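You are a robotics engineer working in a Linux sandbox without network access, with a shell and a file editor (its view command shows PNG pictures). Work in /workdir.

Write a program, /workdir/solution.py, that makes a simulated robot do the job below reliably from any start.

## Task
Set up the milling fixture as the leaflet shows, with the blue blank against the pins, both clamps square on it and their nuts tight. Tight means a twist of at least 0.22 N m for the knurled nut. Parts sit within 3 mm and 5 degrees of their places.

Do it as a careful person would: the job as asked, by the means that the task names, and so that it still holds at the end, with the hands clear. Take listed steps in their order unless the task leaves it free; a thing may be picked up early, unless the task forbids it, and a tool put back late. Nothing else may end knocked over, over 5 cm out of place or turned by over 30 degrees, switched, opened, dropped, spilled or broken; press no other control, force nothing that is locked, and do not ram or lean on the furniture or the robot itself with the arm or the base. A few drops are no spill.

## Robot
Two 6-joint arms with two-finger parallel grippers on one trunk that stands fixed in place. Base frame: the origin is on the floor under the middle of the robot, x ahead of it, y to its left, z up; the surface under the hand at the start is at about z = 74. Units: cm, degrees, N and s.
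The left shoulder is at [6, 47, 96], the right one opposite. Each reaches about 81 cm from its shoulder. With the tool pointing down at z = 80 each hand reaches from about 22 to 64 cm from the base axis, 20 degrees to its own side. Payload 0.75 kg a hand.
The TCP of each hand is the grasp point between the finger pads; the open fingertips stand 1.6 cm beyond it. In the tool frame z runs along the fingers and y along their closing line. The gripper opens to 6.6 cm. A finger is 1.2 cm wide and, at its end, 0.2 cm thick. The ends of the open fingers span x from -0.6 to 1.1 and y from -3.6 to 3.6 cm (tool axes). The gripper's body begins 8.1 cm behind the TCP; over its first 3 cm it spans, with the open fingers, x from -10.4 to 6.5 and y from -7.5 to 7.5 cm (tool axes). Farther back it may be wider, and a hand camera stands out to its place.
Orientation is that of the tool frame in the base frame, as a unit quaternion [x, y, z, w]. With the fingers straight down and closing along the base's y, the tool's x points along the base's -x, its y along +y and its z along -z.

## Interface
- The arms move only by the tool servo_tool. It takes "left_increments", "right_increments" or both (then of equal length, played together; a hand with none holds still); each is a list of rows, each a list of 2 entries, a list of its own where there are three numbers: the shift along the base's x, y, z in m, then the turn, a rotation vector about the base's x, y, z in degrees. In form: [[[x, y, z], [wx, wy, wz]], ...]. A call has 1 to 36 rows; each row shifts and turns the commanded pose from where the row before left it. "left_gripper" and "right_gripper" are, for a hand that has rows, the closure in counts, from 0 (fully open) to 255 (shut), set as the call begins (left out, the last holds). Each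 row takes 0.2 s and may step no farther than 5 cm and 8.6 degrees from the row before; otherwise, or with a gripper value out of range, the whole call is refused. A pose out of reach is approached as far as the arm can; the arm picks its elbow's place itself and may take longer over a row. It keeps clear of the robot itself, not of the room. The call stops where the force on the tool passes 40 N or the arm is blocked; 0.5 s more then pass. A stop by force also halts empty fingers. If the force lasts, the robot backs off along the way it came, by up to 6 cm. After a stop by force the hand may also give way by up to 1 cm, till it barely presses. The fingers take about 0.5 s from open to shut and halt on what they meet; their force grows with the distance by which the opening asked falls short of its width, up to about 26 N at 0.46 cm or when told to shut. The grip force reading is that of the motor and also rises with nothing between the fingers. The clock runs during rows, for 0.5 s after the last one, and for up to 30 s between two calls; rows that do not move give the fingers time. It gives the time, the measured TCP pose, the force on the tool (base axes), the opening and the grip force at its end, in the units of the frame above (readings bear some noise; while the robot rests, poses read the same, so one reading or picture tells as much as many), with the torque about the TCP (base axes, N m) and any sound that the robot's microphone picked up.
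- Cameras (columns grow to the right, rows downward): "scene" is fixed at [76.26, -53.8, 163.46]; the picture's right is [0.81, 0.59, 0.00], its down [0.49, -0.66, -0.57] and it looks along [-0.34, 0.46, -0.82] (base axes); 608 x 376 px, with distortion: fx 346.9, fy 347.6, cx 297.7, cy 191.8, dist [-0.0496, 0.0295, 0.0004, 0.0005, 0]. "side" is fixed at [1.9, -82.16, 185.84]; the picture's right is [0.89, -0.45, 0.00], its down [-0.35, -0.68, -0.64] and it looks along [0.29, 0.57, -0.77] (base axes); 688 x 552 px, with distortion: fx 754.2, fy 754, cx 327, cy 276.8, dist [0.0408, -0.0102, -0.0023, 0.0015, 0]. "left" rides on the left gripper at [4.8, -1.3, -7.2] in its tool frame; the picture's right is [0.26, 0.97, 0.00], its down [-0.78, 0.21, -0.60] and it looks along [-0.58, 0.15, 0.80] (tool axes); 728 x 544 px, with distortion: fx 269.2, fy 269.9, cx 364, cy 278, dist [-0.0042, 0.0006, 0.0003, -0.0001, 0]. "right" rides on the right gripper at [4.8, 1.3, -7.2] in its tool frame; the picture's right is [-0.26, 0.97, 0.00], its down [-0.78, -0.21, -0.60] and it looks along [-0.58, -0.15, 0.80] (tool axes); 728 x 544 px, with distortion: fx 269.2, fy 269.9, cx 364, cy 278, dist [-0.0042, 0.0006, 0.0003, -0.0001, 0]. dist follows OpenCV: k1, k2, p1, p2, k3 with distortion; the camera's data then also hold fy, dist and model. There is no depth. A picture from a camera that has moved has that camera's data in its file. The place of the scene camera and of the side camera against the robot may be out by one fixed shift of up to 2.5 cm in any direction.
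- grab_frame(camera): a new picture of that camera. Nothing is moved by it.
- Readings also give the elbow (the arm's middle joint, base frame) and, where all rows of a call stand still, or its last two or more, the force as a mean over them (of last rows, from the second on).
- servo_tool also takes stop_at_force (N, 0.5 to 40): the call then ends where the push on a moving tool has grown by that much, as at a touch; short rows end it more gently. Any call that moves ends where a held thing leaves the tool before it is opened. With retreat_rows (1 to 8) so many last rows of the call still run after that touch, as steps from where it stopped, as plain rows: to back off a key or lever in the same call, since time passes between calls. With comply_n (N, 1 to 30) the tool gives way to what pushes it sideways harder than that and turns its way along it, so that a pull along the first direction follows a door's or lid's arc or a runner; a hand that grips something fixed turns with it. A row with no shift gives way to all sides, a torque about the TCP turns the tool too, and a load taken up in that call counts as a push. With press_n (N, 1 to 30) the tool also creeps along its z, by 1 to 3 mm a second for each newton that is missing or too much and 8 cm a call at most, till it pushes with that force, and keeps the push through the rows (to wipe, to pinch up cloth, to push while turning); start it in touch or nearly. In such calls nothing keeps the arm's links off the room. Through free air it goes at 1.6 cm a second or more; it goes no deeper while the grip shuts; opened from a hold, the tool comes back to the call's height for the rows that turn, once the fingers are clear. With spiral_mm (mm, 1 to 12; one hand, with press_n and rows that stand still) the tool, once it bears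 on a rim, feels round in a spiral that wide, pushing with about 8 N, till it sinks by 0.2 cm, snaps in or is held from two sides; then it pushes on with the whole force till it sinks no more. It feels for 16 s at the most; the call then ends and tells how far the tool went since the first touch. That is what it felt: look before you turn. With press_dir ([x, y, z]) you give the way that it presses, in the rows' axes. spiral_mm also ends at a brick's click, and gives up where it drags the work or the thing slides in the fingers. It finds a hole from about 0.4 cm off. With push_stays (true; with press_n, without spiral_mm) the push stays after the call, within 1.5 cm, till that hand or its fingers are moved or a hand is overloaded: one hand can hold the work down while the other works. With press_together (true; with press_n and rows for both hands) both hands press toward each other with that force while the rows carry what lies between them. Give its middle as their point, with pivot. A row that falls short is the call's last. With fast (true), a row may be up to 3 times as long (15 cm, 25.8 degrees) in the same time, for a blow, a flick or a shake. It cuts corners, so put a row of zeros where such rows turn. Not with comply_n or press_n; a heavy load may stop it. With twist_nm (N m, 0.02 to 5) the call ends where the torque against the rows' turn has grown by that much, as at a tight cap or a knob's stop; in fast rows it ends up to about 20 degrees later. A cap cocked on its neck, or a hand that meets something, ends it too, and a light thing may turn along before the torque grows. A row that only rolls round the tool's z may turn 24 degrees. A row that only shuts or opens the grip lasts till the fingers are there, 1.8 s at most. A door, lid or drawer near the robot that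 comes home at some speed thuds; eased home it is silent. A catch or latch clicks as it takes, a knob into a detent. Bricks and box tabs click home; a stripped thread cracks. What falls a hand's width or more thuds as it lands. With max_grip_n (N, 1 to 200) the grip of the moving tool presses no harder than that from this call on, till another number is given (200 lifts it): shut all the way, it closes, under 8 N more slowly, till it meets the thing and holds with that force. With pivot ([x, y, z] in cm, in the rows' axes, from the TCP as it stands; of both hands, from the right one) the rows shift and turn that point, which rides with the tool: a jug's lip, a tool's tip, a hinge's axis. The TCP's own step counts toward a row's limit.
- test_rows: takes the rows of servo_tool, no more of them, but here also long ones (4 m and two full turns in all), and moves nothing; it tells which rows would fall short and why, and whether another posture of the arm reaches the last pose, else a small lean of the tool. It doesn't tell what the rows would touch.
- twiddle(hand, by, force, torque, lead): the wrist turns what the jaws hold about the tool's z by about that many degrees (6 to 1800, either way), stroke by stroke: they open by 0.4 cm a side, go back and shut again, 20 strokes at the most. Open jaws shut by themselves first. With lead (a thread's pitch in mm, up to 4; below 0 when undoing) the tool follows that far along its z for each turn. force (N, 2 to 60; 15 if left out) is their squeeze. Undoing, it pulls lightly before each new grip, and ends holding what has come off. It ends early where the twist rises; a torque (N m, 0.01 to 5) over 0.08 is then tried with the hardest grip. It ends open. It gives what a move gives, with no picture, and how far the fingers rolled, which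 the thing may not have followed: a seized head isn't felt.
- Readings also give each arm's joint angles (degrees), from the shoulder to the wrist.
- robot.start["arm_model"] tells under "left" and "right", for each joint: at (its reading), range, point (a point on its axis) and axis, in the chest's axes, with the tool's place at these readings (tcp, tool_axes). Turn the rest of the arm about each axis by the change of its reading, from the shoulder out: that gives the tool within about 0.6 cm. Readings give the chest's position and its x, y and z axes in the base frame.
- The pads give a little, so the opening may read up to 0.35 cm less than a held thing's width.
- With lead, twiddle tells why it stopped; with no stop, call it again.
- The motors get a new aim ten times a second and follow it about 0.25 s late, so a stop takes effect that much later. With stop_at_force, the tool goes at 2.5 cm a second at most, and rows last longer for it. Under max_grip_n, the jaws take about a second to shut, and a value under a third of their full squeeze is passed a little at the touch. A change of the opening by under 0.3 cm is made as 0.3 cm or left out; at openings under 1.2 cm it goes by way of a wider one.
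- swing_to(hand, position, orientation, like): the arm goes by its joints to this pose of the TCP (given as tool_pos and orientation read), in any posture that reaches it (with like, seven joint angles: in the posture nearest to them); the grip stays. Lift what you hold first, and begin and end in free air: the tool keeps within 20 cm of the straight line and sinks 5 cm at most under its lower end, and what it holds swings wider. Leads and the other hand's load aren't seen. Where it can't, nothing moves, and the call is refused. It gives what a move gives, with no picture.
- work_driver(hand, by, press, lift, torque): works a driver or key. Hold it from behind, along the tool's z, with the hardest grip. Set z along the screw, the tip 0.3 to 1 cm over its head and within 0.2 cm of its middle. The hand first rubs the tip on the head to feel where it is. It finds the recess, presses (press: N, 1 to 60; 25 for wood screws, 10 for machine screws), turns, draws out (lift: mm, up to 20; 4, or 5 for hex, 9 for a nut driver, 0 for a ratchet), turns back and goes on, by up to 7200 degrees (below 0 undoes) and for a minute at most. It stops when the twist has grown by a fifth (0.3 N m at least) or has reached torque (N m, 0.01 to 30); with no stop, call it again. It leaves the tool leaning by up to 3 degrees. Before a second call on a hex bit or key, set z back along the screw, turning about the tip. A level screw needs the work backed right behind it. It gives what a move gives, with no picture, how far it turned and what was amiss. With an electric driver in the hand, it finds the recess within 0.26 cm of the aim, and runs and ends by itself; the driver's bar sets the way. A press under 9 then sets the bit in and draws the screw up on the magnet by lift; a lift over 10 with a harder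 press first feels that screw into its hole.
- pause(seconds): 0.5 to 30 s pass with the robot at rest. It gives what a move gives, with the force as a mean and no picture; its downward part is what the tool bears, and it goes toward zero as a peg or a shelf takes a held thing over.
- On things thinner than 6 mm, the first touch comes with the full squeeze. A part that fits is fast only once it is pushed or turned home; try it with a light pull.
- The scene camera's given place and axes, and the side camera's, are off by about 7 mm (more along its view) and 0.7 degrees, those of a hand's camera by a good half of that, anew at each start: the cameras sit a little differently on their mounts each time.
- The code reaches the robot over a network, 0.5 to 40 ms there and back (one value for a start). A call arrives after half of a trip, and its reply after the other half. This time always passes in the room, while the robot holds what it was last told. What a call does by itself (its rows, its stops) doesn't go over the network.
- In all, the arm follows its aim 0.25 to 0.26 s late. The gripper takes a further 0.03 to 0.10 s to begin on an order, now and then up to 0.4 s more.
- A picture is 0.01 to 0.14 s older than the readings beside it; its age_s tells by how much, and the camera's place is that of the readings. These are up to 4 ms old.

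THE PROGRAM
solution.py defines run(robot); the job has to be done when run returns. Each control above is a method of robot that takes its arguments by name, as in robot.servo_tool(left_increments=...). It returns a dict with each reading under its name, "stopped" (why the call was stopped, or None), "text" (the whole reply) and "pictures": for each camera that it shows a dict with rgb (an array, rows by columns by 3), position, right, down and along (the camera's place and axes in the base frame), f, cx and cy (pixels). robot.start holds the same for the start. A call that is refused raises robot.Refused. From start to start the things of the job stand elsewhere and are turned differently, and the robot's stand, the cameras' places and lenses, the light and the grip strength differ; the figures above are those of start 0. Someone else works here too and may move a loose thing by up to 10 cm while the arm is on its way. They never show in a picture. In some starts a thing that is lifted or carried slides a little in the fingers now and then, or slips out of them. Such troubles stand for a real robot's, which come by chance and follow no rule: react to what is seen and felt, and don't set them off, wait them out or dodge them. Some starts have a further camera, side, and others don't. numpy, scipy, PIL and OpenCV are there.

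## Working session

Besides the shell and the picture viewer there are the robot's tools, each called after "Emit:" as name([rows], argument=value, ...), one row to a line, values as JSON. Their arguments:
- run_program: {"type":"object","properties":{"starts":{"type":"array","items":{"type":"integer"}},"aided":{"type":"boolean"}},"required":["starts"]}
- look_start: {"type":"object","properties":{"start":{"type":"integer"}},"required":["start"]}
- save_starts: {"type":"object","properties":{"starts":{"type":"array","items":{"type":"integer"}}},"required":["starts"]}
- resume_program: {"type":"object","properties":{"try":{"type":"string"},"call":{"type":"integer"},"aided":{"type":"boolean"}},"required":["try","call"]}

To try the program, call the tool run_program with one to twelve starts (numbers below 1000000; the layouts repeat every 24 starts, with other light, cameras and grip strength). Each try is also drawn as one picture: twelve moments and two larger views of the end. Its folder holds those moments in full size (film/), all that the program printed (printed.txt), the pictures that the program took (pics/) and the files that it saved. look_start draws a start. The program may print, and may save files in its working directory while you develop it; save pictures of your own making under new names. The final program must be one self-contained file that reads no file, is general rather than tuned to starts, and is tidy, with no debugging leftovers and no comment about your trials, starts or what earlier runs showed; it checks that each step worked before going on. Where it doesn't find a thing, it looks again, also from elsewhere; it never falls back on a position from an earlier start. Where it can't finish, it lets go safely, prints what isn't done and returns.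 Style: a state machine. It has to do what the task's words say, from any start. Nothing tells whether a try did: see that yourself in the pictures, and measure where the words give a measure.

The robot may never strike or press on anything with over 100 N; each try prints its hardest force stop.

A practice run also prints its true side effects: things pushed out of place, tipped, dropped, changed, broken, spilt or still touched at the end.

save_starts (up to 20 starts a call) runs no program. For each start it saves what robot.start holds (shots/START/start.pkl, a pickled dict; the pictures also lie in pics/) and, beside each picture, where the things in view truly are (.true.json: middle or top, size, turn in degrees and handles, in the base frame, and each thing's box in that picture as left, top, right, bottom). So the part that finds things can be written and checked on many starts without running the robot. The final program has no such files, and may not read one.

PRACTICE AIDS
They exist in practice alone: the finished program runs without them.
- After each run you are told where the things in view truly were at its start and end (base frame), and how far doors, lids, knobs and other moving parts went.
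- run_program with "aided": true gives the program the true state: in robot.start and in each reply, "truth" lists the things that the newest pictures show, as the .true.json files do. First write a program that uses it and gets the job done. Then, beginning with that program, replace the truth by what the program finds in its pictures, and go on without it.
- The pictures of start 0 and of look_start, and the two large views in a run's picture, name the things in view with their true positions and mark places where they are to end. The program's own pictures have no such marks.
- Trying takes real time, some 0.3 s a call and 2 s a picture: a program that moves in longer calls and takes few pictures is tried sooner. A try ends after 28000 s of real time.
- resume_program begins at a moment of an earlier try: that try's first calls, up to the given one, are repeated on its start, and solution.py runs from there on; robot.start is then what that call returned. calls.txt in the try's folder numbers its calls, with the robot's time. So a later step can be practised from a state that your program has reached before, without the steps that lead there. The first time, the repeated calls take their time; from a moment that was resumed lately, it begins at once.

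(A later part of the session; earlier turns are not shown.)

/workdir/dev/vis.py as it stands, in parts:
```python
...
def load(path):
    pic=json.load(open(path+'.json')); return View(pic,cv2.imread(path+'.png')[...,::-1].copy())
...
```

```bash
cd /workdir; cat src/10_arm.py
```

```text
# ---------------------------------------------------------------- arms

UPPER_ARM, FOREARM, HAND = np.array([5.957, 0, 30.007]), 30.0, 19.98
ELBOW_STRAIGHT = np.arctan2(UPPER_ARM[0], UPPER_ARM[2])
JOINT_LOW = np.array([-170, -95, 30, -120, 12, -165]) * DEG
JOINT_HIGH = np.array([170, 66, 165, 120, 120, 165]) * DEG
FULL_OPENING = 6.6


def chain(shoulder, q):
    """The tool's pose, and a point on and the direction of each joint's axis."""
    base = rot_z(q[0])
    upper = base @ rot_y(q[1])
    fore = upper @ rot_y(q[2])
    rolled = fore @ rot_z(q[3])
    tool = rolled @ rot_y(q[4]) @ rot_z(q[5])
    elbow = shoulder + upper @ UPPER_ARM
    wrist = elbow + fore[:, 2] * FOREARM
    points = np.array([shoulder, shoulder, elbow, wrist, wrist, wrist])
    axes = np.array([UP, base[:, 1], base[:, 1], fore[:, 2], rolled[:, 1], tool[:, 2]])
    return frame(wrist + tool[:, 2] * HAND, tool), points, axes


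def jacobian(shoulder, q):
    tool, points, axes = chain(shoulder, q)
    return np.vstack([np.cross(axes, tool[:3, 3] - points).T, axes.T])


def joints_at(shoulder, pose):
    """The elbow-up joint angles for a tool pose, or None where it is out of reach."""
    wrist = pose[:3, 3] - pose[:3, 2] * HAND - shoulder
    upper = np.linalg.norm(UPPER_ARM)
    cos = (wrist @ wrist - upper ** 2 - FOREARM ** 2) / (2 * upper * FOREARM)
    if abs(cos) > 1:
        return None
    bend, swing = np.arccos(cos), np.arctan2(wrist[1], wrist[0])
    lift = np.arctan2(np.hypot(*wrist[:2]), wrist[2]) - np.arctan2(FOREARM * np.sin(bend), upper + FOREARM * cos)
    m = (rot_z(swing) @ rot_y(lift + bend)).T @ pose[:3, :3]
    return np.array([swing, lift - ELBOW_STRAIGHT, bend + ELBOW_STRAIGHT, np.arctan2(m[1, 2], m[0, 2]),
                     np.arccos(np.clip(m[2, 2], -1, 1)), np.arctan2(m[2, 1], -m[2, 0])])


class Arm:
    """One arm, steered by its joints. It learns how far each soft joint stays behind its command."""

    def __init__(self, link, side):
        self.link, self.side = link, side
        start = link.reading
        model, picture = start["arm_model"][side], start["pictures"][side]
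        chest = np.array(start["chest position"])
        self.shoulder = np.round(chest + model["point"][1], 1)
        tool = from_axes(chest + model["tcp"], model["tool_axes"])
        tool[:3, 3] = start[side + "_tool_pos"]
        self.nominal_mount = inverse(tool) @ camera_pose(picture)
        self.mount = self.nominal_mount.copy()
        self.offsets = np.zeros(6)
        self.aim = tool
        self.in_step = False
        self.sense = np.zeros(6)
        self.load = 0.0
        # Per joint: lag per unit of gravity lever, constant lag, friction lag, lag per kg carried.
        self.lag = np.array([[0, 0, 0.32, 0], [-1.1, 0, 0.68, -0.8], [-0.8, 0, 0.45, -1.2],
                             [0, 0, 0.2, -2], [-0.3, 0, 0.28, -3], [0, 0, 0.35, 0]]) * DEG
        self.lag_doubt = np.array([np.diag(np.square([0.6, 0.1, 0.12, 1.0]) * DEG ** 2)] * 6)
        self.q = None
        self.update()

    # ----- readings

    def update(self):
        """Merge the rounded readings into one set of joint angles."""
        reading, side = self.link.reading, self.side
        mirror = -1 if side == "left" else 1
        read = np.array(reading[side + "_joint angles"])[[0, 1, 3, 4, 5, 6]] * [mirror, 1, 1, mirror, 1, mirror] * DEG
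        tool = from_quaternion(reading[side + "_tool_pos"], reading[side + "_orientation"])
        weight = 1 / np.r_[[0.008] * 3, [0.04 * DEG] * 3]
        design = np.vstack([jacobian(self.shoulder, read) * weight[:, None], np.eye(6) / (0.03 * DEG)])
        miss = np.r_[twist(chain(self.shoulder, read)[0], tool) * weight, np.zeros(6)]
        self.q = read + np.linalg.lstsq(design, miss, rcond=None)[0]
        self.width = reading[side + "_width"]
        self.force = np.array(reading[side + "_force"])

    def pose_at(self, q):
        return chain(self.shoulder, q + self.offsets)[0]

    @property
    def pose(self):
        return self.pose_at(self.q)

    def solve(self, pose, slack=0.0):
        """The joint readings that put the tool truly at a pose, or None."""
        q = joints_at(self.shoulder, pose)
        if q is None:
            return None
        q = q - self.offsets
        return q if np.all((q > JOINT_LOW - slack) & (q < JOINT_HIGH + slack)) else None

    def need(self, pose):
        q = self.solve(pose, 6 * DEG)
        if q is None:
            raise Trouble(f"a pose is out of the {self.side} arm's reach")
        return q

    def bearing(self, position):
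        return np.arctan2(position[1] - self.shoulder[1], position[0] - self.shoulder[0])

    # ----- the lag of the joints

    def levers(self, q, sense):
        tool, points, axes = chain(self.shoulder, q)
        masses = np.array([points[2], points[3], tool[:3, 3] - 11 * tool[:3, 2], tool[:3, 3]])
        lever = -np.cross(axes[None], masses[:, None] - points[None])[..., 2]
        lever[0, 2:] = lever[1, 3:] = 0
        own = np.array([0.9, 0.6, 1.0, 0]) @ lever / [1, 100, 55, 12, 12, 12]
        return np.stack([own, np.ones(6), sense, self.load * lever[3] / [1, 55, 35, 20, 20, 20]], axis=1)

    def lag_at(self, q, sense):
        return (self.levers(q, sense) * self.lag).sum(axis=1)

    def learn_lag(self, slid):
        seen = joints_at(self.shoulder, self.aim) - self.q
        for j, x in enumerate(self.levers(self.q, self.sense)):
            if slid[j]:
                self.lag_doubt[j, 1, 1] += (0.05 * DEG) ** 2
                spread = self.lag_doubt[j] @ x
                gain = spread / (x @ spread + (0.15 * DEG) ** 2)
                self.lag[j] += gain * np.clip(seen[j] - x @ self.lag[j], -0.8 * DEG, 0.8 * DEG)
                self.lag_doubt[j] -= np.outer(gain, spread)

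    # ----- commands

    def send(self, commands, rest=0, **options):
        """Play commanded joint angles as rows."""
        rows = []
        for q in commands:
            pose = chain(self.shoulder, q)[0]
            step = twist(self.aim, pose)
            count = int(max(np.linalg.norm(step[:3]) / 4.9, np.linalg.norm(step[3:]) / (8.5 * DEG))) + 1
            rows += [[list(step[:3] / count / 100), list(step[3:] / count / DEG)]] * count
            self.aim = pose
        rows += [[[0, 0, 0], [0, 0, 0]]] * rest
        for first in range(0, len(rows), 36):
            reply = self.link.call("servo_tool", **{self.side + "_increments": rows[first:first + 36]}, **options)
            if reply["stopped"]:
                self.aim, self.in_step = chain(self.shoulder, self.q + self.lag_at(self.q, np.zeros(6)))[0], False
                raise Stopped(reply["stopped"])

    def get_in_step(self):
        """Give the arm an absolute command, so that the commanded pose is known again."""
        self.aim = chain(self.shoulder, self.q + self.lag_at(self.q, np.zeros(6)))[0]
        self.link.call("swing_to", hand=self.side, position=list(self.aim[:3, 3]), orientation=to_quaternion(self.aim))
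        self.in_step, self.sense = True, np.zeros(6)

    def follow(self, path, free=True, **options):
        """Go through joint readings, one a row, each commanded ahead by the lag."""
        start, commands, last = self.q, [], self.q
        for q in path:
            moves = np.abs(q - last) > 0.02 * DEG
            self.sense = np.where(moves, np.sign(q - last), self.sense)
            commands.append(q + self.lag_at(q, self.sense))
            last = q
        self.send(commands, **options)
        if free and self.in_step:
            self.learn_lag((self.q - start) * self.sense > 0.15 * DEG)

    def eased(self, goal, pace):
        """Fractions of a way to the goal, row by row, gentle at both ends."""
        step = twist(self.pose, self.pose_at(goal))
        turn = max(np.linalg.norm(step[3:]), np.abs(goal - self.q).max())
        rows = max(np.linalg.norm(step[:3]) / pace, turn / (min(pace, 4) * 2 * DEG))
        count = int(rows) + (2 if rows > 0.6 else 1) + (rows > 3)
        speeds = np.minimum(np.minimum(np.arange(1, count + 1) * 0.55, np.arange(count, 0, -1) * 0.35), 1)
        return np.cumsum(speeds) / speeds.sum()

    def swing(self, pose, pace=4.0, **options):
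        """Move evenly in the joints."""
        start, goal = self.q, self.need(pose)
        self.follow([start + (goal - start) * f for f in self.eased(goal, pace)], **options)

    def line(self, pose, pace=1.5, **options):
        """Move the tool straight."""
        start = self.pose
        step = twist(start, pose)
        self.follow([self.need(twisted(start, step * f)) for f in self.eased(self.need(pose), pace)], **options)

    def nudge(self, goal, push=np.zeros(6), **options):
        """Correct a small miss, joint by joint: on from the present command, or back across the friction."""
        command = joints_at(self.shoulder, self.aim)
        miss = goal - self.q
        sense = np.where(np.abs(miss) > 0.03 * DEG, np.sign(miss), 0)
        fresh = goal + self.lag_at(goal, 0.85 * sense)
        onward = command + miss
        onward = np.where((fresh - onward) * sense > 0, fresh, onward)
        command = np.where(sense == 0, command, np.where(sense == self.sense, onward, fresh))
        self.sense = np.where(sense == 0, self.sense, sense)
        self.send([command], **options)

    def settle(self, pose, within=0.08, tries=4, point=(0, 0, 0), rise=0.15):
        """Nudge until a point of the tool is level-wise within so much of its place, and within rise in height."""
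        goal = self.need(pose)
        for _ in range(tries):
            miss = carry(pose, point) - carry(self.pose, point)
            if np.hypot(*miss[:2]) < within and abs(miss[2]) < rise:
                return True
            self.nudge(goal)
        return False

    def grip(self, opening, force=200, rest=1):
        counts = float(np.clip(255 * (1 - opening / FULL_OPENING), 0, 255))
        self.send([], rest=rest, max_grip_n=force, **{self.side + "_gripper": round(counts)})

    # ----- the hand's camera

    def true_camera(self, nominal, offsets=None, mount=None):
        q = joints_at(self.shoulder, nominal @ inverse(self.nominal_mount))
        if offsets is None:
            offsets, mount = self.offsets, self.mount
        return chain(self.shoulder, q + offsets)[0] @ mount

    def look(self):
        view = View(self.link.picture(self.side))
        view.arm, view.opening = self, self.width
        view.pose = self.true_camera(view.nominal)
        return view


class Stopped(Trouble):
    """A move ended early."""


class Link:
    """Passes calls to the robot and keeps both arms' readings fresh."""

    def __init__(self, robot):
        self.robot, self.reading = robot, robot.start
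        self.arms = {side: Arm(self, side) for side in ("left", "right")}

    def call(self, name, **arguments):
        try:
            self.reading = getattr(self.robot, name)(**arguments)
        except self.robot.Refused as refusal:
            raise Trouble(f"{name} was refused: {refusal}") from refusal
        for arm in self.arms.values():
            arm.update()
        return self.reading

    def picture(self, camera):
        return self.robot.grab_frame(camera=camera)["pictures"][camera]
```

```bash
cd /workdir; cat src/20_plate.py; cat dev/rec.py; cat dev/x1.py; cat dev/ld.py dev/mock.py dev/geo.py
```

```text
# ---------------------------------------------------------------- pictures

def camera_pose(picture):
    return from_axes(picture["position"], [picture["right"], picture["down"], picture["along"]])


class View:
    """A picture, its lens and the best known pose of its camera."""

    def __init__(self, picture):
        self.rgb = np.asarray(picture["rgb"], np.uint8)
        self.nominal = self.pose = camera_pose(picture)
        self.focal = np.array([picture["f"], picture.get("fy", picture["f"])], float)
        self.centre = np.array([picture["cx"], picture["cy"]], float)
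        self.lens = np.array(picture.get("dist", np.zeros(5)), float)
        self.arm = self.opening = None

    @property
    def eye(self):
        return self.pose[:3, 3]

    def project(self, points, pose=None):
        pose = self.pose if pose is None else pose
        local = (np.asarray(points, float) - pose[:3, 3]) @ pose[:3, :3]
        depth = np.maximum(local[..., 2], 1e-3)
        x, y = local[..., 0] / depth, local[..., 1] / depth
        k1, k2, p1, p2, _ = self.lens
        r = np.minimum(x * x + y * y, 4)
        swell = 1 + k1 * r + k2 * r * r
        bent = [x * swell + 2 * p1 * x * y + p2 * (r + 2 * x * x), y * swell + p1 * (r + 2 * y * y) + 2 * p2 * x * y]
        return np.stack(bent, axis=-1) * self.focal + self.centre

    def rays(self, pixels):
        matrix = np.array([[self.focal[0], 0, self.centre[0]], [0, self.focal[1], self.centre[1]], [0, 0, 1]])
        flat = cv2.undistortPoints(np.asarray(pixels, float).reshape(-1, 1, 2), matrix, self.lens).reshape(-1, 2)
        return unit(np.c_[flat, np.ones(len(flat))] @ self.pose[:3, :3].T)

    def on_level(self, pixels, height):
        rays = self.rays(pixels)
        return self.eye + rays * ((height - self.eye[2]) / np.minimum(rays[:, 2], -1e-3))[:, None]

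    def sample(self, image, points, outside=np.nan):
        return sample(image, self.project(points), outside)


def sample(image, pixels, outside=np.nan):
    """Interpolated values of an image at pixels of any shape."""
    flat = np.clip(pixels, -9, 9999).astype(np.float32).reshape(-1, 2)
    count, columns = len(flat), 1024
    flat = np.vstack([flat, np.zeros((-count % columns, 2), np.float32)]).reshape(-1, columns, 2)
    values = cv2.remap(image, flat, None, cv2.INTER_LINEAR, borderValue=(outside,) * 4)
    return values.reshape((-1,) + image.shape[2:])[:count].reshape(pixels.shape[:-1] + image.shape[2:])


def level_grid(centre, half_x, half_y, per_cm):
    x, y = np.meshgrid(np.arange(-half_x, half_x, 1 / per_cm), np.arange(-half_y, half_y, 1 / per_cm), indexing="ij")
    return np.stack([x, y, np.zeros_like(x)], axis=-1) + centre


def disc(radius, half):
    steps = np.arange(-half, half + 1)
    return np.clip(radius + 0.5 - np.hypot(*np.meshgrid(steps, steps)), 0, 1).astype(np.float32)


# ---------------------------------------------------------------- the plate

PLATE_HEIGHT, PLATE_HALF = 2.4, np.array([8.0, 12.0])
HOLE_RADIUS = 0.44
HOLES = np.array([[2 * row - 5, 8 - 2 * column, 0] for row in range(6) for column in range(9)], float)
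BUTTON_HOLES, PIN_HOLES, POST_HOLES, STUD_HOLES = (20, 13, 24), (9, 1, 7), (47, 51), (29, 33)
RINGS = np.full(len(HOLES), "-")
RINGS[list(BUTTON_HOLES)], RINGS[list(PIN_HOLES)], RINGS[list(POST_HOLES)] = "y", "w", "r"


def dark_spots(view, centre):
    """Hole-like spots on the level of the plate, each with the colour of the ring round it."""
    per_cm = 12
    grid = level_grid(centre, 22, 28, per_cm)
    image = view.sample(view.rgb.astype(np.float32), grid, 0)
    light = image.max(axis=2)
    inner, ring = disc(0.33 * per_cm, 12), disc(0.8 * per_cm, 12) - disc(0.58 * per_cm, 12)
    around = cv2.erode(cv2.blur(light, (3, 3)), (ring > 0.5).astype(np.uint8))
    contrast = cv2.GaussianBlur((around - cv2.filter2D(light, -1, inner / inner.sum())) / (around + 15), (0, 0), 1.2)
    peaks = (contrast == cv2.dilate(contrast, np.ones((11, 11)))) & (contrast > 0.15)
    colours = cv2.filter2D(image, -1, ring / ring.sum())[peaks] + 1
    if len(colours) < 10:
        return grid[:0, 0], RINGS[:0]
    red, green, blue = (colours / np.median(colours, axis=0)).T
    white = np.minimum(np.minimum(red, green), blue) > 1.2
    return grid[peaks], np.select([red > 1.35 * green, green > 1.35 * blue, white], ["r", "y", "w"], "-")


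def match_holes(view, centre):
    """Recognise the plate's pattern with no more than a rough camera pose: hole numbers and their pixels."""
    spots, colours = dark_spots(view, centre)
    seen, pattern = spots[:, 0] + 1j * spots[:, 1], HOLES[:, 0] + 1j * HOLES[:, 1]
    flat = np.c_[np.ones(len(HOLES)), HOLES[:, :2]]
    curved = np.c_[flat, HOLES[:, :2] ** 2, HOLES[:, 0] * HOLES[:, 1]]
    pairs = [(i, j) for i in np.flatnonzero(np.isin(colours, ["r", "y"])) for j in np.flatnonzero(RINGS == colours[i])]
    best, match = 24, None
    for (i, j), (k, m) in itertools.combinations(pairs, 2):
        scale = (seen[i] - seen[k]) / (pattern[j] - pattern[m]) if j != m else 0
        if not 0.75 < abs(scale) < 1.3:
            continue
        expected = seen[i] + scale * (pattern - pattern[j])
        for _ in range(4):
            distance = np.abs(expected[:, None] - seen)
            nearest, close = distance.argmin(axis=1), distance.min(axis=1) < 0.5
            if close.sum() < 6:
                break
            design = flat if close.sum() < 14 else curved
            expected = design @ np.linalg.lstsq(design[close], seen[nearest[close]], rcond=1e-4)[0]
        agree = RINGS == colours[nearest]
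        score = close.sum() + 3 * (close & agree & (RINGS != "-")).sum() - 3 * (close & ~agree).sum()
        if score > best:
            best, match = score, (np.flatnonzero(close), view.project(spots[nearest[close]]))
    return match


def measure_holes(view, plate, camera):
    """Hole numbers and exact pixels, near where a camera pose expects them."""
    per_cm, half, reach = 16, 10, 7
    offsets = level_grid(np.zeros(3), (half + reach + 0.5) / per_cm, (half + reach + 0.5) / per_cm, per_cm)
    offsets[..., :2] += 0.5 / per_cm
    pixels = view.project(carry(plate, HOLES[:, None, None] + offsets), camera)
    patches = sample(view.rgb.max(axis=2).astype(np.float32), pixels)
    template, mask = -disc(HOLE_RADIUS * per_cm, half), disc(0.62 * per_cm, half)
    numbers, places = [], []
    for number, patch in enumerate(patches):
        if np.isnan(patch).any() or number in STUD_HOLES:
            continue
        fit = np.nan_to_num(cv2.matchTemplate(patch, template, cv2.TM_CCOEFF_NORMED, mask=mask), posinf=0)
        i, j = np.unravel_index(fit.argmax(), fit.shape)
        if fit[i, j] > 0.8 and 0 < min(i, j) and max(i, j) < 2 * reach:
            peak = [(a - c) / (2 * (a - 2 * b + c) - 1e-9) for a, b, c in (fit[i - 1:i + 2, j], fit[i, j - 1:j + 2])]
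            numbers.append(number)
            places.append(HOLES[number] + np.array([i - reach + peak[0], j - reach + peak[1], 0]) / per_cm)
    return np.array(numbers, int), view.project(carry(plate, np.reshape(places, (-1, 3))), camera)


def resect(view, points, pixels, camera, doubt=(3, 0.2)):
    """The camera pose that shows points at pixels, its covariance, and each point's miss in pixels."""
    prior = 0.15 / np.repeat(doubt, 3)

    def misses(step):
        return np.r_[(view.project(points, twisted(camera, step)) - pixels).ravel(), step * prior]

    fit = least_squares(misses, np.zeros(6), loss="cauchy", f_scale=0.4, x_scale=np.repeat([1, 0.05], 3))
    covariance = np.linalg.inv(fit.jac.T @ fit.jac + np.diag(prior ** 2) * 1e-3) * 0.2 ** 2
    return twisted(camera, fit.x), covariance, np.linalg.norm(fit.fun[:-6].reshape(-1, 2), axis=1)


def sight_plate(view, plate, camera):
    """The camera's pose and covariance from the holes in its picture, or None."""
    for _ in range(2):
        numbers, pixels = measure_holes(view, plate, camera)
        if len(numbers) < 10:
            return None
        camera, covariance, miss = resect(view, carry(plate, HOLES[numbers]), pixels, camera)
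    return (camera, covariance) if (miss < 0.5).sum() >= 10 else None


class Survey:
    """Finds the plate, and by it each arm's joint offsets and camera mount."""

    OFFSET_DOUBT = np.array([0.3, 0.3, 0.3, 3, 3, 3]) * DEG
    MOUNT_DOUBT = np.r_[[0.4] * 3, [0.4 * DEG] * 3]

    def __init__(self, arms, bench):
        self.arms, self.bench = list(arms), bench
        self.plate = None
        self.sightings = []
        self.values = np.zeros(4 + 12 * len(self.arms))

    def count(self, arm):
        return sum(sighting[0] is arm for sighting in self.sightings)

    def add(self, view):
        """Use a hand camera's picture if it shows the plate."""
        camera, plate = view.pose, self.plate
        if self.count(view.arm) < 4:
            guess = np.r_[view.on_level(view.centre * [1, 0.6], self.bench)[0, :2], self.bench + PLATE_HEIGHT]
            match = match_holes(view, guess if plate is None else plate[:3, 3])
            if match is None:
                return False
            if plate is None:
                plate = self.place_plate(HOLES[match[0]], view.on_level(match[1], guess[2]))
            camera = resect(view, carry(plate, HOLES[match[0]]), match[1], camera)[0]
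        found = sight_plate(view, plate, camera)
        if found is None:
            return False
        if self.plate is None:
            self.plate = plate
            self.values[:4] = *plate[:3, 3], rotvec(plate)[2]
        noise = np.diag(np.r_[[0.015] * 3, [0.04 * DEG] * 3] ** 2)
        whiten = np.linalg.cholesky(np.linalg.inv(found[1] + noise)).T
        self.sightings.append((view.arm, view.nominal, inverse(plate) @ found[0], whiten))
        return True

    @staticmethod
    def place_plate(holes, places):
        a, b = holes - holes.mean(axis=0), places - places.mean(axis=0)
        turn = rot_z(np.arctan2(np.cross(a, b)[:, 2].sum(), (a * b).sum()))
        return frame(places.mean(axis=0) - turn @ holes.mean(axis=0), turn)

    def unpack(self, values):
        plate = frame(values[:3], rot_z(values[3]))
        shares = values[4:].reshape(-1, 12)
        return plate, {arm: (s[:6], twisted(arm.nominal_mount, s[6:])) for arm, s in zip(self.arms, shares)}

    def solve(self):
        """Fit everything to all sightings; gives the typical miss, in units of its expected size."""
        doubt = np.tile(np.r_[self.OFFSET_DOUBT, self.MOUNT_DOUBT], len(self.arms))

        def misses(values):
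            plate, shares = self.unpack(values)
            rows = [whiten @ twist(arm.true_camera(nominal, *shares[arm]), plate @ seen)
                    for arm, nominal, seen, whiten in self.sightings]
            return np.r_[np.ravel(rows), values[4:] / doubt, (values[2] - self.bench - PLATE_HEIGHT) / 0.3]

        fit = least_squares(misses, self.values, loss="soft_l1", f_scale=2, x_scale=np.r_[1, 1, 1, 0.02, doubt],
                            ftol=1e-4, max_nfev=30)
        self.values = fit.x
        self.plate, shares = self.unpack(fit.x)
        for arm, (offsets, mount) in shares.items():
            arm.offsets, arm.mount = offsets, mount
        return np.sqrt(np.mean(fit.fun[:6 * len(self.sightings)] ** 2))


# ---- development only
import pickle, time, sys, zlib, base64, traceback
class Rec:
    """records every call"""
    def __init__(s,robot,first=0): s.r=robot; s.start=robot.start; s.Refused=robot.Refused; s.n=first; s.f=open('calls.pkl','wb'); pickle.dump(('start',first,{},{k:v for k,v in robot.start.items()}),s.f); s.t=0
    def __getattr__(s,name):
        def f(**kw):
            r=getattr(s.r,name)(**kw); s.n+=1; s.t=r.get('time',s.t)
            d=dict(r); d['pictures']={c:{k:v for k,v in p.items() if k!='rgb'} for c,p in r.get('pictures',{}).items()}
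            pickle.dump((name,s.n,kw,d),s.f); s.f.flush(); return r
        return f
LOG=None; REC=None
def log(*a):
    global LOG
    if LOG is None: LOG=open('log.txt','w')
    np.set_printoptions(precision=2,suppress=True,linewidth=200)
    print(f'[{REC.n if REC else 0} {REC.t if REC else 0:.0f}]',*[round(x,2) if isinstance(x,float) else x for x in a],file=LOG,flush=True)

def view_pose(arm,target,distance,heading,lean,slant=20*DEG):
    for dl,dd in sorted(itertools.product(range(-30,41,5),range(0,16,2)),key=lambda x:abs(x[0])/5+x[1]/2):
        T=tool_frame((0,0,0),heading,lean+dl*DEG)
        spot=arm.mount[:3,3]+(distance+dd)*np.array([-np.sin(slant),0,np.cos(slant)])
        T=shifted(T,target-carry(T,spot))
        if T[2,3]>(86 if distance>15 else 80) and arm.solve(T,-4*DEG) is not None: return T
def calibrate(link):
    arms=link.arms; survey=Survey(arms.values(),74.0)
    for arm in arms.values():
        sg=1 if arm.side=='left' else -1
        arm.get_in_step(); arm.swing(tool_frame([28,sg*32,98],-sg*.5,0))
    for arm in arms.values():
        sg=1 if arm.side=='left' else -1
        arm.swing(tool_frame([38,sg*10,94],-sg*.6,0.1))
        ok=survey.add(arm.look()); log('first',ok,survey.solve(),survey.plate[:3,3])
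        c=survey.plate[:3,3]; b=arm.bearing(c)
        for dist,head,lean in ((20,0,0),(20,55,5),(20,35,30),(20,0,40),(20,-35,30),(20,-55,5),(20,0,-20)):
            T=view_pose(arm,c,dist,b+head*DEG,lean*DEG); extra=(T[:3,3],np.arccos(-T[2,2])/DEG)
            arm.swing(T); ok=survey.add(arm.look()); t=time.time(); r=survey.solve()
            log(arm.side,extra,ok,r,survey.values[:3],survey.values[3]/DEG,arm.offsets/DEG,twist(arm.nominal_mount,arm.mount)/[1,1,1,DEG,DEG,DEG],'miss',twist(T,arm.pose)[:3],time.time()-t)
        log(arm.lag/DEG)
        arm.swing(tool_frame([28,sg*32,98],-sg*.5,0))
    return survey
def save_state(name,obj,link):
    r=link.robot; link.robot=None; rd=link.reading; link.reading=None
    pickle.dump(obj,open(f'state_{name}_{REC.n}.pkl','wb')); link.robot=r; link.reading=rd
def shot(arm,name):
    v=arm.look(); a=v.arm; v.arm=a.side; v.tool=a.pose; pickle.dump(v.__dict__,open(name+'.pkl','wb')); cv2.imwrite(name+'.png',v.rgb[...,::-1]); v.arm=a; return v
def run(robot):
    global REC
    REC=Rec(robot); link=Link(REC); survey=calibrate(link); L,R=link.arms['left'],link.arms['right']
    survey.sightings=[]
    pickle.dump(dict(plate=survey.plate,arms={s:{k:v for k,v in a.__dict__.items() if k!='link'} for s,a in link.arms.items()},n=REC.n),open('cal.pkl','wb'))
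    first=robot.start['pictures']['scene']['position'][1]<0
    if first: P={'button':(34.2,1.2),'pin':(33.7,18.9),'post':(35.4,33.3)}; Q={'blank':(62,-29),'clamp':(57.2,-17.9),'clamp2':(39.1,-13.6),'washer':(39,-29),'nut':(49.9,-42.1)}
    else: P={'lying':(38.7,28.8),'pin':(41.9,16.0),'button':(42.7,40)}; Q={'clamp':(44.7,-16.9),'nut':(45.9,-35.9)}
    for arm,S in ((L,P),(R,Q)):
        for n,p in S.items():
            p=np.array([*p,76.]); b=arm.bearing(p)
            for i,(back,z,head,lean) in enumerate(((-1,4.5,0,0),(1,4.5,50,30),(1,4.5,-50,30))):
                T=tool_frame(p+rot_z(b+head*DEG)@[-back,0,z],b+head*DEG,lean*DEG)
                if arm.solve(T) is None: continue
                arm.swing(shifted(T,[0,0,4])) if i==0 and arm.solve(shifted(T,[0,0,4])) is not None else None
                arm.swing(T); shot(arm,f'{n}{i}')
            arm.swing(tool_frame(arm.pose[:3,3]+rot_z(b)@[-6,0,6],b,.1))
        arm.swing(tool_frame([28,arm.shoulder[1]*.68,98],-np.sign(arm.shoulder[1])*.5,0))
    # gripper shape
    R.swing(tool_frame([38,-9,88],80*DEG,35*DEG)); L.grip(3.0,rest=3)
    for i,hd in enumerate((-180,-150,-120,-90,-60,-30,0,30,60,90)):
        L.swing(tool_frame([40,7,86],hd*DEG,0)); v=shot(R,f'grip{i}'); pickle.dump(L.pose,open(f'grip{i}_T.pkl','wb'))
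    R.swing(tool_frame([28,-32,98],.5,0))
    # settling
    c=survey.plate[:3,3]; rng=np.random.default_rng(0)
    for k in range(10):
        p=c+[rng.uniform(-4,2),rng.uniform(0,5),10]; T=tool_frame(p,L.bearing(p),35*DEG)
        L.swing(shifted(T,[0,0,3])); e=[twist(shifted(T,[0,0,3]),L.pose)[:3]]; L.line(T,pace=1); e.append(twist(T,L.pose)[:3])
        for i in range(3): L.nudge(L.need(T)); e.append(twist(T,L.pose)[:3])
        T=shifted(T,[0,0,-.5]); L.nudge(L.need(T)); e.append(twist(T,L.pose)[:3])
        log('settle',*[(x*10).round(1) for x in e])
import sys,pickle,glob,json; sys.path.insert(0,'/workdir/dev')
import sol as S
from sol import *
np.set_printoptions(precision=2,suppress=True,linewidth=200)
def calls(run):
    f=open(f'/workdir/runs/{run}/calls.pkl','rb'); out=[]
    try:
        while True: out.append(pickle.load(f))
    except EOFError: return out
def getview(path):
    v=View.__new__(View); v.__dict__.update(pickle.load(open(path+'.pkl','rb'))); return v
def joint_log(run,side,first=None):
    C=calls(run)
    class R: start=C[0][3] if first is None else first; Refused=KeyError
    l=Link(R()); a=l.arms[side]; rows=[]
    for name,n,kw,r in C[1:]:
        if name=='swing_to' and kw['hand']==side: a.aim=from_quaternion(kw['position'],kw['orientation'])
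        for s,w in kw.get(side+'_increments',[]): a.aim=twisted(a.aim,np.r_[np.array(s)*100,np.array(w)*DEG])
        if 'time' in r:
            l.reading=r; a.update()
            if side+'_increments' in kw: rows.append((n,len(kw[side+'_increments']),joints_at(a.shoulder,a.aim)/DEG,a.q/DEG,a.force))
    return rows
import sys,pickle; sys.path.insert(0,'/workdir/dev')
import numpy as np
def mock_link(S,s=7):
    class R:
        start=pickle.load(open(f'/workdir/shots/{s}/start.pkl','rb')); Refused=KeyError
    return S.Link(R())
import numpy as np, cv2, pickle, json, glob
def proj(c,P):
    P=np.asarray(P,float); d=P-np.asarray(c['position']); x=d@np.asarray(c['right']);y=d@np.asarray(c['down']);z=d@np.asarray(c['along'])
    z=np.where(z>1e-3,z,np.nan); x=x/z;y=y/z;k1,k2,p1,p2,k3=c['dist'];r=x*x+y*y;f=1+k1*r+k2*r*r
    return np.stack([c['f']*(x*f+2*p1*x*y+p2*(r+2*x*x))+c['cx'],c['fy']*(y*f+p1*(r+2*y*y)+2*p2*x*y)+c['cy']],-1)
def top(c,z,x0,x1,y0,y1,ppc):
    X,Y=np.meshgrid(np.arange(x1,x0,-1/ppc),np.arange(y1,y0,-1/ppc),indexing='ij')
    uv=np.nan_to_num(proj(c,np.stack([X,Y,X*0+z],-1)),nan=-9).astype(np.float32)
    return cv2.remap(c['rgb'],uv[...,0],uv[...,1],cv2.INTER_CUBIC)
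def truth(s):
    th={}
    for f in glob.glob(f'shots/{s}/pics/*.true.json'):
        for t in json.load(open(f))['things']: th[(t['name'],tuple(t['centre']))]=t
    return list(th.values())
def start(s): return pickle.load(open(f'shots/{s}/start.pkl','rb'))
```

View /workdir/start0/pics/000_scene.png

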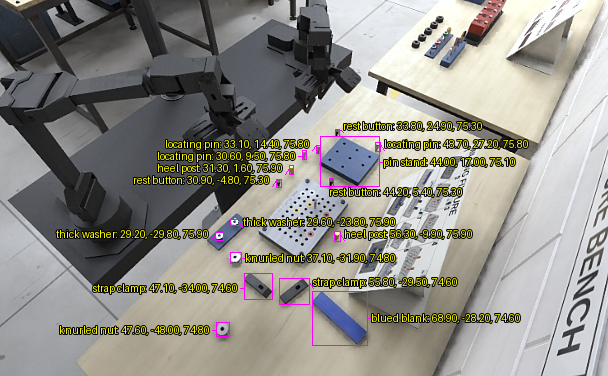

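```bash
cd /workdir; cat dev/mont.py; ls runs/010_start7 runs/010_start4; cat runs/010_start7/log.txt | head -40; python3 -c "
import json
t=json.load(open('shots/7/pics/000_scene.true.json'))
print(t.keys())
for x in t['things']: print(x)
"
```

```text
import cv2,sys,numpy as np
# usage: mont.py out cols scale file[:x0,y0,x1,y1] ...
out,cols,sc=sys.argv[1],int(sys.argv[2]),float(sys.argv[3])
ims=[]
for a in sys.argv[4:]:
    f,_,c=a.partition(':'); im=cv2.imread(f)
    if c: x0,y0,x1,y1=map(int,c.split(',')); im=im[y0:y1,x0:x1]
    ims.append(cv2.resize(im,None,fx=sc,fy=sc,interpolation=cv2.INTER_CUBIC if sc>1 else cv2.INTER_AREA))
H=max(i.shape[0] for i in ims);W=max(i.shape[1] for i in ims)
ims=[cv2.copyMakeBorder(i,0,H-i.shape[0],0,W-i.shape[1],0) for i in ims]
while len(ims)%cols: ims.append(ims[0]*0)
cv2.imwrite(out,np.vstack([np.hstack(ims[i:i+cols]) for i in range(0,len(ims),cols)]))
runs/010_start4:
button0.pkl
button0.png
button1.pkl
button1.png
button2.pkl
button2.png
cal.pkl
calls.pkl
calls.txt
clamp0.pkl
clamp0.png
clamp1.pkl
clamp1.png
clamp2.pkl
clamp2.png
film
film.png
grip0.pkl
grip0.png
grip0_T.pkl
grip1.pkl
grip1.png
grip1_T.pkl
grip2.pkl
grip2.png
grip2_T.pkl
grip3.pkl
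grip3.png
grip3_T.pkl
grip4.pkl
grip4.png
grip4_T.pkl
grip5.pkl
grip5.png
grip5_T.pkl
grip6.pkl
grip6.png
grip6_T.pkl
grip7.pkl
grip7.png
grip7_T.pkl
grip8.pkl
grip8.png
grip8_T.pkl
grip9.pkl
grip9.png
grip9_T.pkl
log.txt
lying0.pkl
lying0.png
lying1.pkl
lying1.png
lying2.pkl
lying2.png
nut0.pkl
nut0.png
nut1.pkl
nut1.png
nut2.pkl
nut2.png
pics
pin0.pkl
pin0.png
pin1.pkl
pin1.png
pin2.pkl
pin2.png
printed.txt
solution.py

runs/010_start7:
blank1.pkl
blank1.png
blank2.pkl
blank2.png
button0.pkl
button0.png
button1.pkl
button1.png
button2.pkl
button2.png
cal.pkl
calls.pkl
calls.txt
clamp1.pkl
clamp1.png
clamp2.pkl
clamp2.png
clamp20.pkl
clamp20.png
clamp21.pkl
clamp21.png
clamp22.pkl
clamp22.png
film
film.png
grip0.pkl
grip0.png
grip0_T.pkl
grip1.pkl
grip1.png
grip1_T.pkl
grip2.pkl
grip2.png
grip2_T.pkl
grip3.pkl
grip3.png
grip3_T.pkl
grip4.pkl
grip4.png
grip4_T.pkl
grip5.pkl
grip5.png
grip5_T.pkl
grip6.pkl
grip6.png
grip6_T.pkl
grip7.pkl
grip7.png
grip7_T.pkl
grip8.pkl
grip8.png
grip8_T.pkl
grip9.pkl
grip9.png
grip9_T.pkl
log.txt
nut0.pkl
nut0.png
nut1.pkl
nut1.png
nut2.pkl
nut2.png
pics
pin0.pkl
pin0.png
pin1.pkl
pin1.png
pin2.pkl
pin2.png
post0.pkl
post0.png
post1.pkl
post1.png
post2.pkl
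post2.png
printed.txt
solution.py
washer0.pkl
washer0.png
washer1.pkl
washer1.png
washer2.pkl
washer2.png
[6 9] first True 0.02 [48.85 -1.06 76.33]
[8 11] left (array([47.18,  2.72, 87.27]), np.float64(10.000000000000012)) True 0.12 [49.05 -0.78 76.31] -0.66 [-0.   -0.15  0.01 -2.47  0.91 -0.19] [-0.03  0.33 -0.05 -0.07  0.14 -0.03] miss [-0.05  0.07  0.04] 0.05
[10 14] left (array([43.86, -0.7 , 86.95]), np.float64(15.000000000000018)) True 0.31 [48.85 -0.87 76.17] -0.72 [-0.   -0.28  0.37 -2.47  0.75 -0.14] [-0.01  0.12  0.01 -0.05  0.07 -0.01] miss [-0.01  0.12  0.01] 0.07
[12 17] left (array([42.6 ,  1.59, 86.  ]), np.float64(25.000000000000004)) True 0.43 [48.81 -0.84 76.2 ] -0.77 [-0.   -0.3   0.38 -2.48  0.83 -0.08] [ 0.02  0.13 -0.   -0.04  0.02 -0.01] miss [-0.06 -0.04 -0.38] 0.05
[14 20] left (array([45.26,  4.67, 86.  ]), np.float64(25.000000000000004)) True 0.47 [48.79 -0.82 76.25] -0.72 [-0.   -0.33  0.38 -2.48  0.9  -0.13] [ 0.03  0.13 -0.03 -0.02 -0.03 -0.01] miss [ 0.06  0.14 -0.18] 0.06
[16 22] left (array([48.93,  8.01, 86.65]), np.float64(29.99999999999999)) True 0.48 [48.8  -0.82 76.27] -0.75 [-0.   -0.36  0.41 -2.48  0.87 -0.1 ] [ 0.02  0.13 -0.02 -0.03 -0.01 -0.01] miss [-0.24  0.2   0.02] 0.07
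[18 24] left (array([51.81,  6.53, 87.41]), np.float64(25.000000000000004)) True 0.5 [48.78 -0.81 76.32] -0.76 [ 0.   -0.43  0.45 -2.49  0.87 -0.08] [ 0.03  0.13 -0.03 -0.05  0.   -0.01] miss [-0.1   0.01  0.04] 0.09
[20 28] left (array([47.08,  2.62, 87.37]), np.float64(10.000000000000012)) True 0.49 [48.78 -0.81 76.3 ] -0.78 [-0.   -0.43  0.46 -2.49  0.87 -0.06] [ 0.03  0.14 -0.02 -0.04  0.   -0.01] miss [ 0.03  0.03 -0.3 ] 0.07
[20 28] [[ 0.    0.11  0.35  0.  ]
 [-1.44  0.23  0.67 -0.8 ]
 [-0.26 -0.35  0.26 -1.2 ]
 [-0.56 -0.14  0.23 -2.  ]
 [-0.04  0.01  0.11 -3.  ]
 [ 0.    0.16  0.36  0.  ]]
[23 33] first True 0.47 [49.19 -0.44 76.32]
[25 36] right (array([48.63, -4.45, 87.76]), np.float64(10.000000000000012)) True 0.47 [49.12 -0.5  76.32] -0.39 [ 1.47  0.08  0.11 -2.33 -1.74  2.26] [ 0.54  0.36  0.34  0.   -0.26  0.02] miss [-0.66  0.39 -0.11] 0.22
[27 39] right (array([52.18, -6.68, 88.53]), np.float64(20.00000000000001)) True 0.5 [49.93  0.24 76.32] 0.63 [ 1.46 -0.03 -0.   -2.55 -1.54  1.31] [-0.53  0.25  0.68 -0.38 -0.27 -0.01] miss [ 0.14 -0.04 -0.01] 0.35
[29 42] right (array([49.65, -8.04, 86.34]), np.float64(25.000000000000004)) True 0.51 [49.97  0.28 76.31] 0.65 [ 1.45  0.05 -0.07 -2.5  -1.59  1.27] [-0.56  0.23  0.64 -0.35 -0.2  -0.01] miss [-0.08  0.11 -0.29] 0.14
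[31 44] right (array([45.19, -6.93, 86.29]), np.float64(25.000000000000004)) True 0.53 [50.    0.31 76.32] 0.68 [ 1.47  0.11 -0.07 -2.5  -1.67  1.24] [-0.6   0.19  0.57 -0.37 -0.2  -0.  ] miss [-0.06 -0.04 -0.19] 0.14
[33 47] right (array([42.18, -3.42, 86.21]), np.float64(25.000000000000004)) True 0.54 [50.01  0.32 76.35] 0.7 [ 1.46  0.1  -0.09 -2.48 -1.63  1.23] [-0.61  0.18  0.57 -0.36 -0.2  -0.  ] miss [-0.1   0.09 -0.08] 0.15
[35 50] right (array([44.36, -1.22, 87.81]), np.float64(10.000000000000012)) True 0.54 [50.01  0.32 76.35] 0.7 [ 1.46  0.1  -0.07 -2.49 -1.65  1.22] [-0.62  0.19  0.56 -0.36 -0.21 -0.  ] miss [-0.06 -0.09 -0.08] 0.16
[37 53] right (array([47.75, -4.11, 88.16]), np.float64(4.999999999999992)) True 0.56 [50.    0.31 76.36] 0.68 [ 1.46  0.08 -0.06 -2.48 -1.63  1.24] [-0.62  0.19  0.56 -0.35 -0.21 -0.  ] miss [-0.07  0.1  -0.  ] 0.13
[37 53] [[ 0.    0.    0.32  0.  ]
 [-1.08 -0.06  0.91 -0.8 ]
 [-0.72 -0.04  0.66 -1.2 ]
 [-0.76 -0.11  0.22 -2.  ]
 [-0.66  0.03  0.09 -3.  ]
 [-0.   -0.02  0.48  0.  ]]
[127 220] settle [ 0.9  0.7 -3.8] [0.1 1.  0.3] [ 0.7 -1.1  1.4] [ 0.  -0.9 -0.2] [-0.7  0.9 -1.6] [-1.5  1.2 -0.9]
[133 226] settle [-1.8  0.7 -3.4] [-0.9 -2.4  1.5] [ 0.4 -1.5  0.4] [-0.5  1.6 -3.5] [-0.7  2.3 -2. ] [ 0.3 -1.5  4.5]
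[139 231] settle [ 0.3  1.5 -1.9] [-0.8 -2.9  1. ] [-1.4 -0.2 -2.3] [-0.8  1.3 -3.3] [ 0.1  0.1 -0.2] [ 0.3 -0.6  3.9]
[145 237] settle [-0.3  0.9 -0.1] [ 1.  -0.5  2.8] [-1.5 -0.4 -1.1] [-1.1  1.1 -1.7] [ 0.   0.2 -0.5] [-1.2  0.9 -0. ]
[151 242] settle [-0.6 -1.   0.4] [0.9 0.4 0.5] [ 1.7  0.6 -1.3] [-2.  -0.4 -2.6] [-0.5 -1.5 -0.1] [-0.7 -0.9  1.8]
[157 248] settle [-1.8  0.5 -1.8] [-0.   0.3 -0.3] [-0.1  0.7 -3. ] [-0.4 -0.1 -2.8] [-0.3 -0.4 -2. ] [-0.2 -0.   1.9]
[163 254] settle [ 1.8  2.  -1.9] [-0.4 -0.2  3.1] [ 0.3 -0.5 -1.4] [-0.4  0.5 -0.7] [-0.9 -0.6 -0.1] [-0.2  0.4 -0.1]
[169 259] settle [-0.6  0.8 -4.1] [-0.  -1.2  0.2] [-1.8 -0.9 -2.4] [-0.1  0.8 -2.5] [-0.2  1.5 -0.5] [ 1.2 -0.5  2.1]
[175 264] settle [ 2.5  1.3 -4.2] [ 0.5 -1.3  2.7] [-0.3 -0.5  0.2] [ 0.6 -0.3 -1.1] [-0.7 -1.5  0.5] [ 1.6 -1.6  4.4]
[181 270] settle [ 0.3 -3.6 -1.1] [ 0.2 -0.7  1.1] [ 0.4  0.2 -1.5] [ 1.5  0.7 -1.3] [ 0.3  0.4 -0.3] [-0.9 -1.4  0.2]
dict_keys(['time_s', 'things'])
{'name': 'rest button', 'centre': [34.2, 1.2, 75.3], 'size': [1.4, 1.4, 2.6], 'yaw': 64.0, 'tilt': 0, 'foot_top_z': [74.0, 76.6], 'box': [182, 225, 189, 236]}
{'name': 'rest button', 'centre': [37.6, 38.0, 75.3], 'size': [1.4, 1.4, 2.6], 'yaw': -153.0, 'tilt': 0, 'foot_top_z': [74.0, 76.6], 'box': [146, 149, 152, 159]}
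{'name': 'rest button', 'centre': [35.1, 25.9, 75.3], 'size': [1.4, 1.4, 2.6], 'yaw': 141.0, 'tilt': 0, 'foot_top_z': [74.0, 76.6], 'box': [151, 172, 157, 182]}
{'name': 'locating pin', 'centre': [37.5, 29.8, 75.8], 'size': [1.4, 1.4, 3.6], 'yaw': -72.0, 'tilt': 0, 'foot_top_z': [74.0, 77.6], 'box': [154, 159, 161, 173]}
{'name': 'locating pin', 'centre': [33.7, 18.9, 75.8], 'size': [1.4, 1.4, 3.6], 'yaw': 48.0, 'tilt': 0, 'foot_top_z': [74.0, 77.6], 'box': [154, 183, 161, 197]}
{'name': 'locating pin', 'centre': [33.2, 7.3, 75.8], 'size': [1.4, 1.4, 3.6], 'yaw': 144.0, 'tilt': 0, 'foot_top_z': [74.0, 77.6], 'box': [168, 209, 175, 223]}
{'name': 'heel post', 'centre': [35.4, 33.3, 75.9], 'size': [1.4, 1.4, 3.8], 'yaw': 55.0, 'tilt': 0, 'foot_top_z': [74.0, 77.8], 'box': [143, 155, 150, 168]}
{'name': 'heel post', 'centre': [64.7, 14.9, 75.9], 'size': [1.4, 1.4, 3.8], 'yaw': 84.0, 'tilt': 0, 'foot_top_z': [74.0, 77.8], 'box': [272, 154, 277, 167]}
{'name': 'blued blank', 'centre': [70.4, -31.4, 74.6], 'size': [15.0, 3.8, 1.2], 'yaw': -20.0, 'tilt': 0, 'foot_top_z': [74.0, 75.2], 'box': [373, 245, 449, 273]}
{'name': 'strap clamp', 'centre': [57.2, -17.9, 74.6], 'size': [2.4, 8.0, 1.2], 'yaw': 31.0, 'tilt': 0, 'foot_top_z': [74.0, 75.2], 'box': [302, 234, 341, 256]}
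{'name': 'thick washer', 'centre': [39.8, -23.1, 75.9], 'size': [2.2, 2.2, 0.4], 'yaw': -98.0, 'tilt': 0, 'foot_top_z': [75.7, 76.1], 'box': [256, 284, 267, 294]}
{'name': 'strap clamp', 'centre': [39.1, -13.6, 74.6], 'size': [2.4, 8.0, 1.2], 'yaw': -122.0, 'tilt': 0, 'foot_top_z': [74.0, 75.2], 'box': [216, 259, 257, 272]}
{'name': 'thick washer', 'centre': [39.0, -29.0, 75.9], 'size': [2.2, 2.2, 0.4], 'yaw': -98.0, 'tilt': 0, 'foot_top_z': [75.7, 76.1], 'box': [267, 307, 280, 318]}
{'name': 'knurled nut', 'centre': [49.9, -42.1, 74.8], 'size': [3.0, 3.0, 1.7], 'yaw': 52.0, 'tilt': 0, 'foot_top_z': [74.0, 75.7], 'box': [358, 329, 376, 349]}
{'name': 'knurled nut', 'centre': [57.3, -26.8, 74.8], 'size': [3.0, 3.0, 1.7], 'yaw': -63.0, 'tilt': 0, 'foot_top_z': [74.0, 75.7], 'box': [339, 261, 355, 275]}
{'name': 'washer board', 'centre': [39.4, -26.1, 75.0], 'size': [12.0, 5.0, 2.0], 'yaw': -98.0, 'tilt': 0, 'foot_top_z': [74.0, 75.9], 'box': [244, 279, 294, 336]}
```

```bash
cd /workdir; r=runs/010_start7; python3 dev/mont.py /tmp/m.png 3 0.75 $r/button0.png $r/pin1.png $r/post2.png $r/clamp20.png $r/washer1.png $r/nut1.png $r/blank1.png $r/clamp21.png runs/010_start4/lying1.png; ls runs/010_start7/pics | head -50
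```

```text
000_left.json
000_left.png
000_right.json
000_right.png
000_scene.json
000_scene.png
000_side.json
000_side.png
007_left.json
007_left.png
009_left.json
009_left.png
012_left.json
012_left.png
014_left.json
014_left.png
017_left.json
017_left.png
019_left.json
019_left.png
021_left.json
021_left.png
024_left.json
024_left.png
028_right.json
028_right.png
030_right.json
030_right.png
033_right.json
033_right.png
035_right.json
035_right.png
038_right.json
038_right.png
040_right.json
040_right.png
043_right.json
043_right.png
045_right.json
045_right.png
050_left.json
050_left.png
053_left.json
053_left.png
056_left.json
056_left.png
061_left.json
061_left.png
063_left.json
063_left.png
```

View /tmp/m.png

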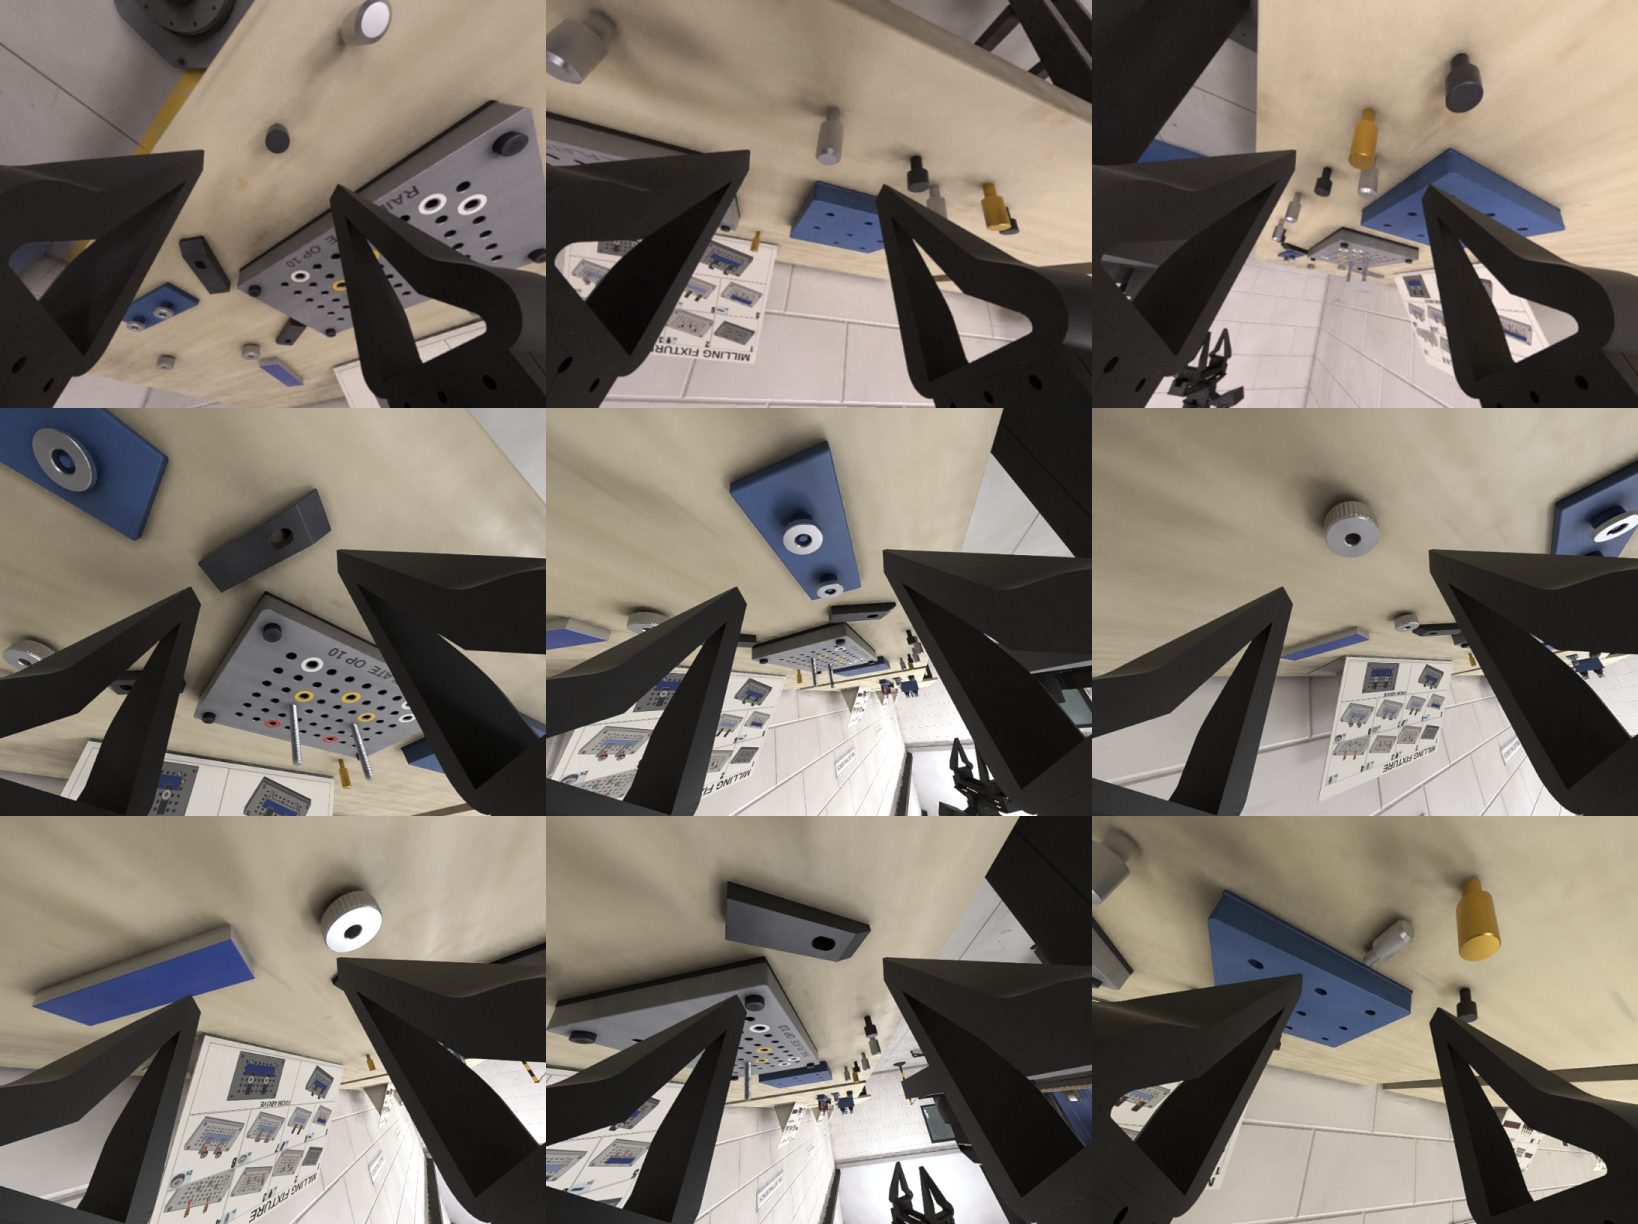

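```bash
cd /workdir; r=runs/010_start7; python3 dev/mont.py /tmp/m.png 4 3.4 $r/pin1.png:0,0,120,120 $r/pin1.png:320,120,440,240 $r/post2.png:305,120,425,240 $r/post2.png:435,50,555,170 $r/clamp20.png:335,95,455,215 $r/washer1.png:285,110,405,230 $r/nut1.png:285,100,405,220 $r/clamp21.png:320,100,440,220 runs/010_start4/lying1.png:340,100,460,220 runs/010_start4/lying1.png:455,75,575,195 $r/clamp20.png:380,385,500,505 $r/clamp20.png:25,5,145,125
```

```text
(no output)
```

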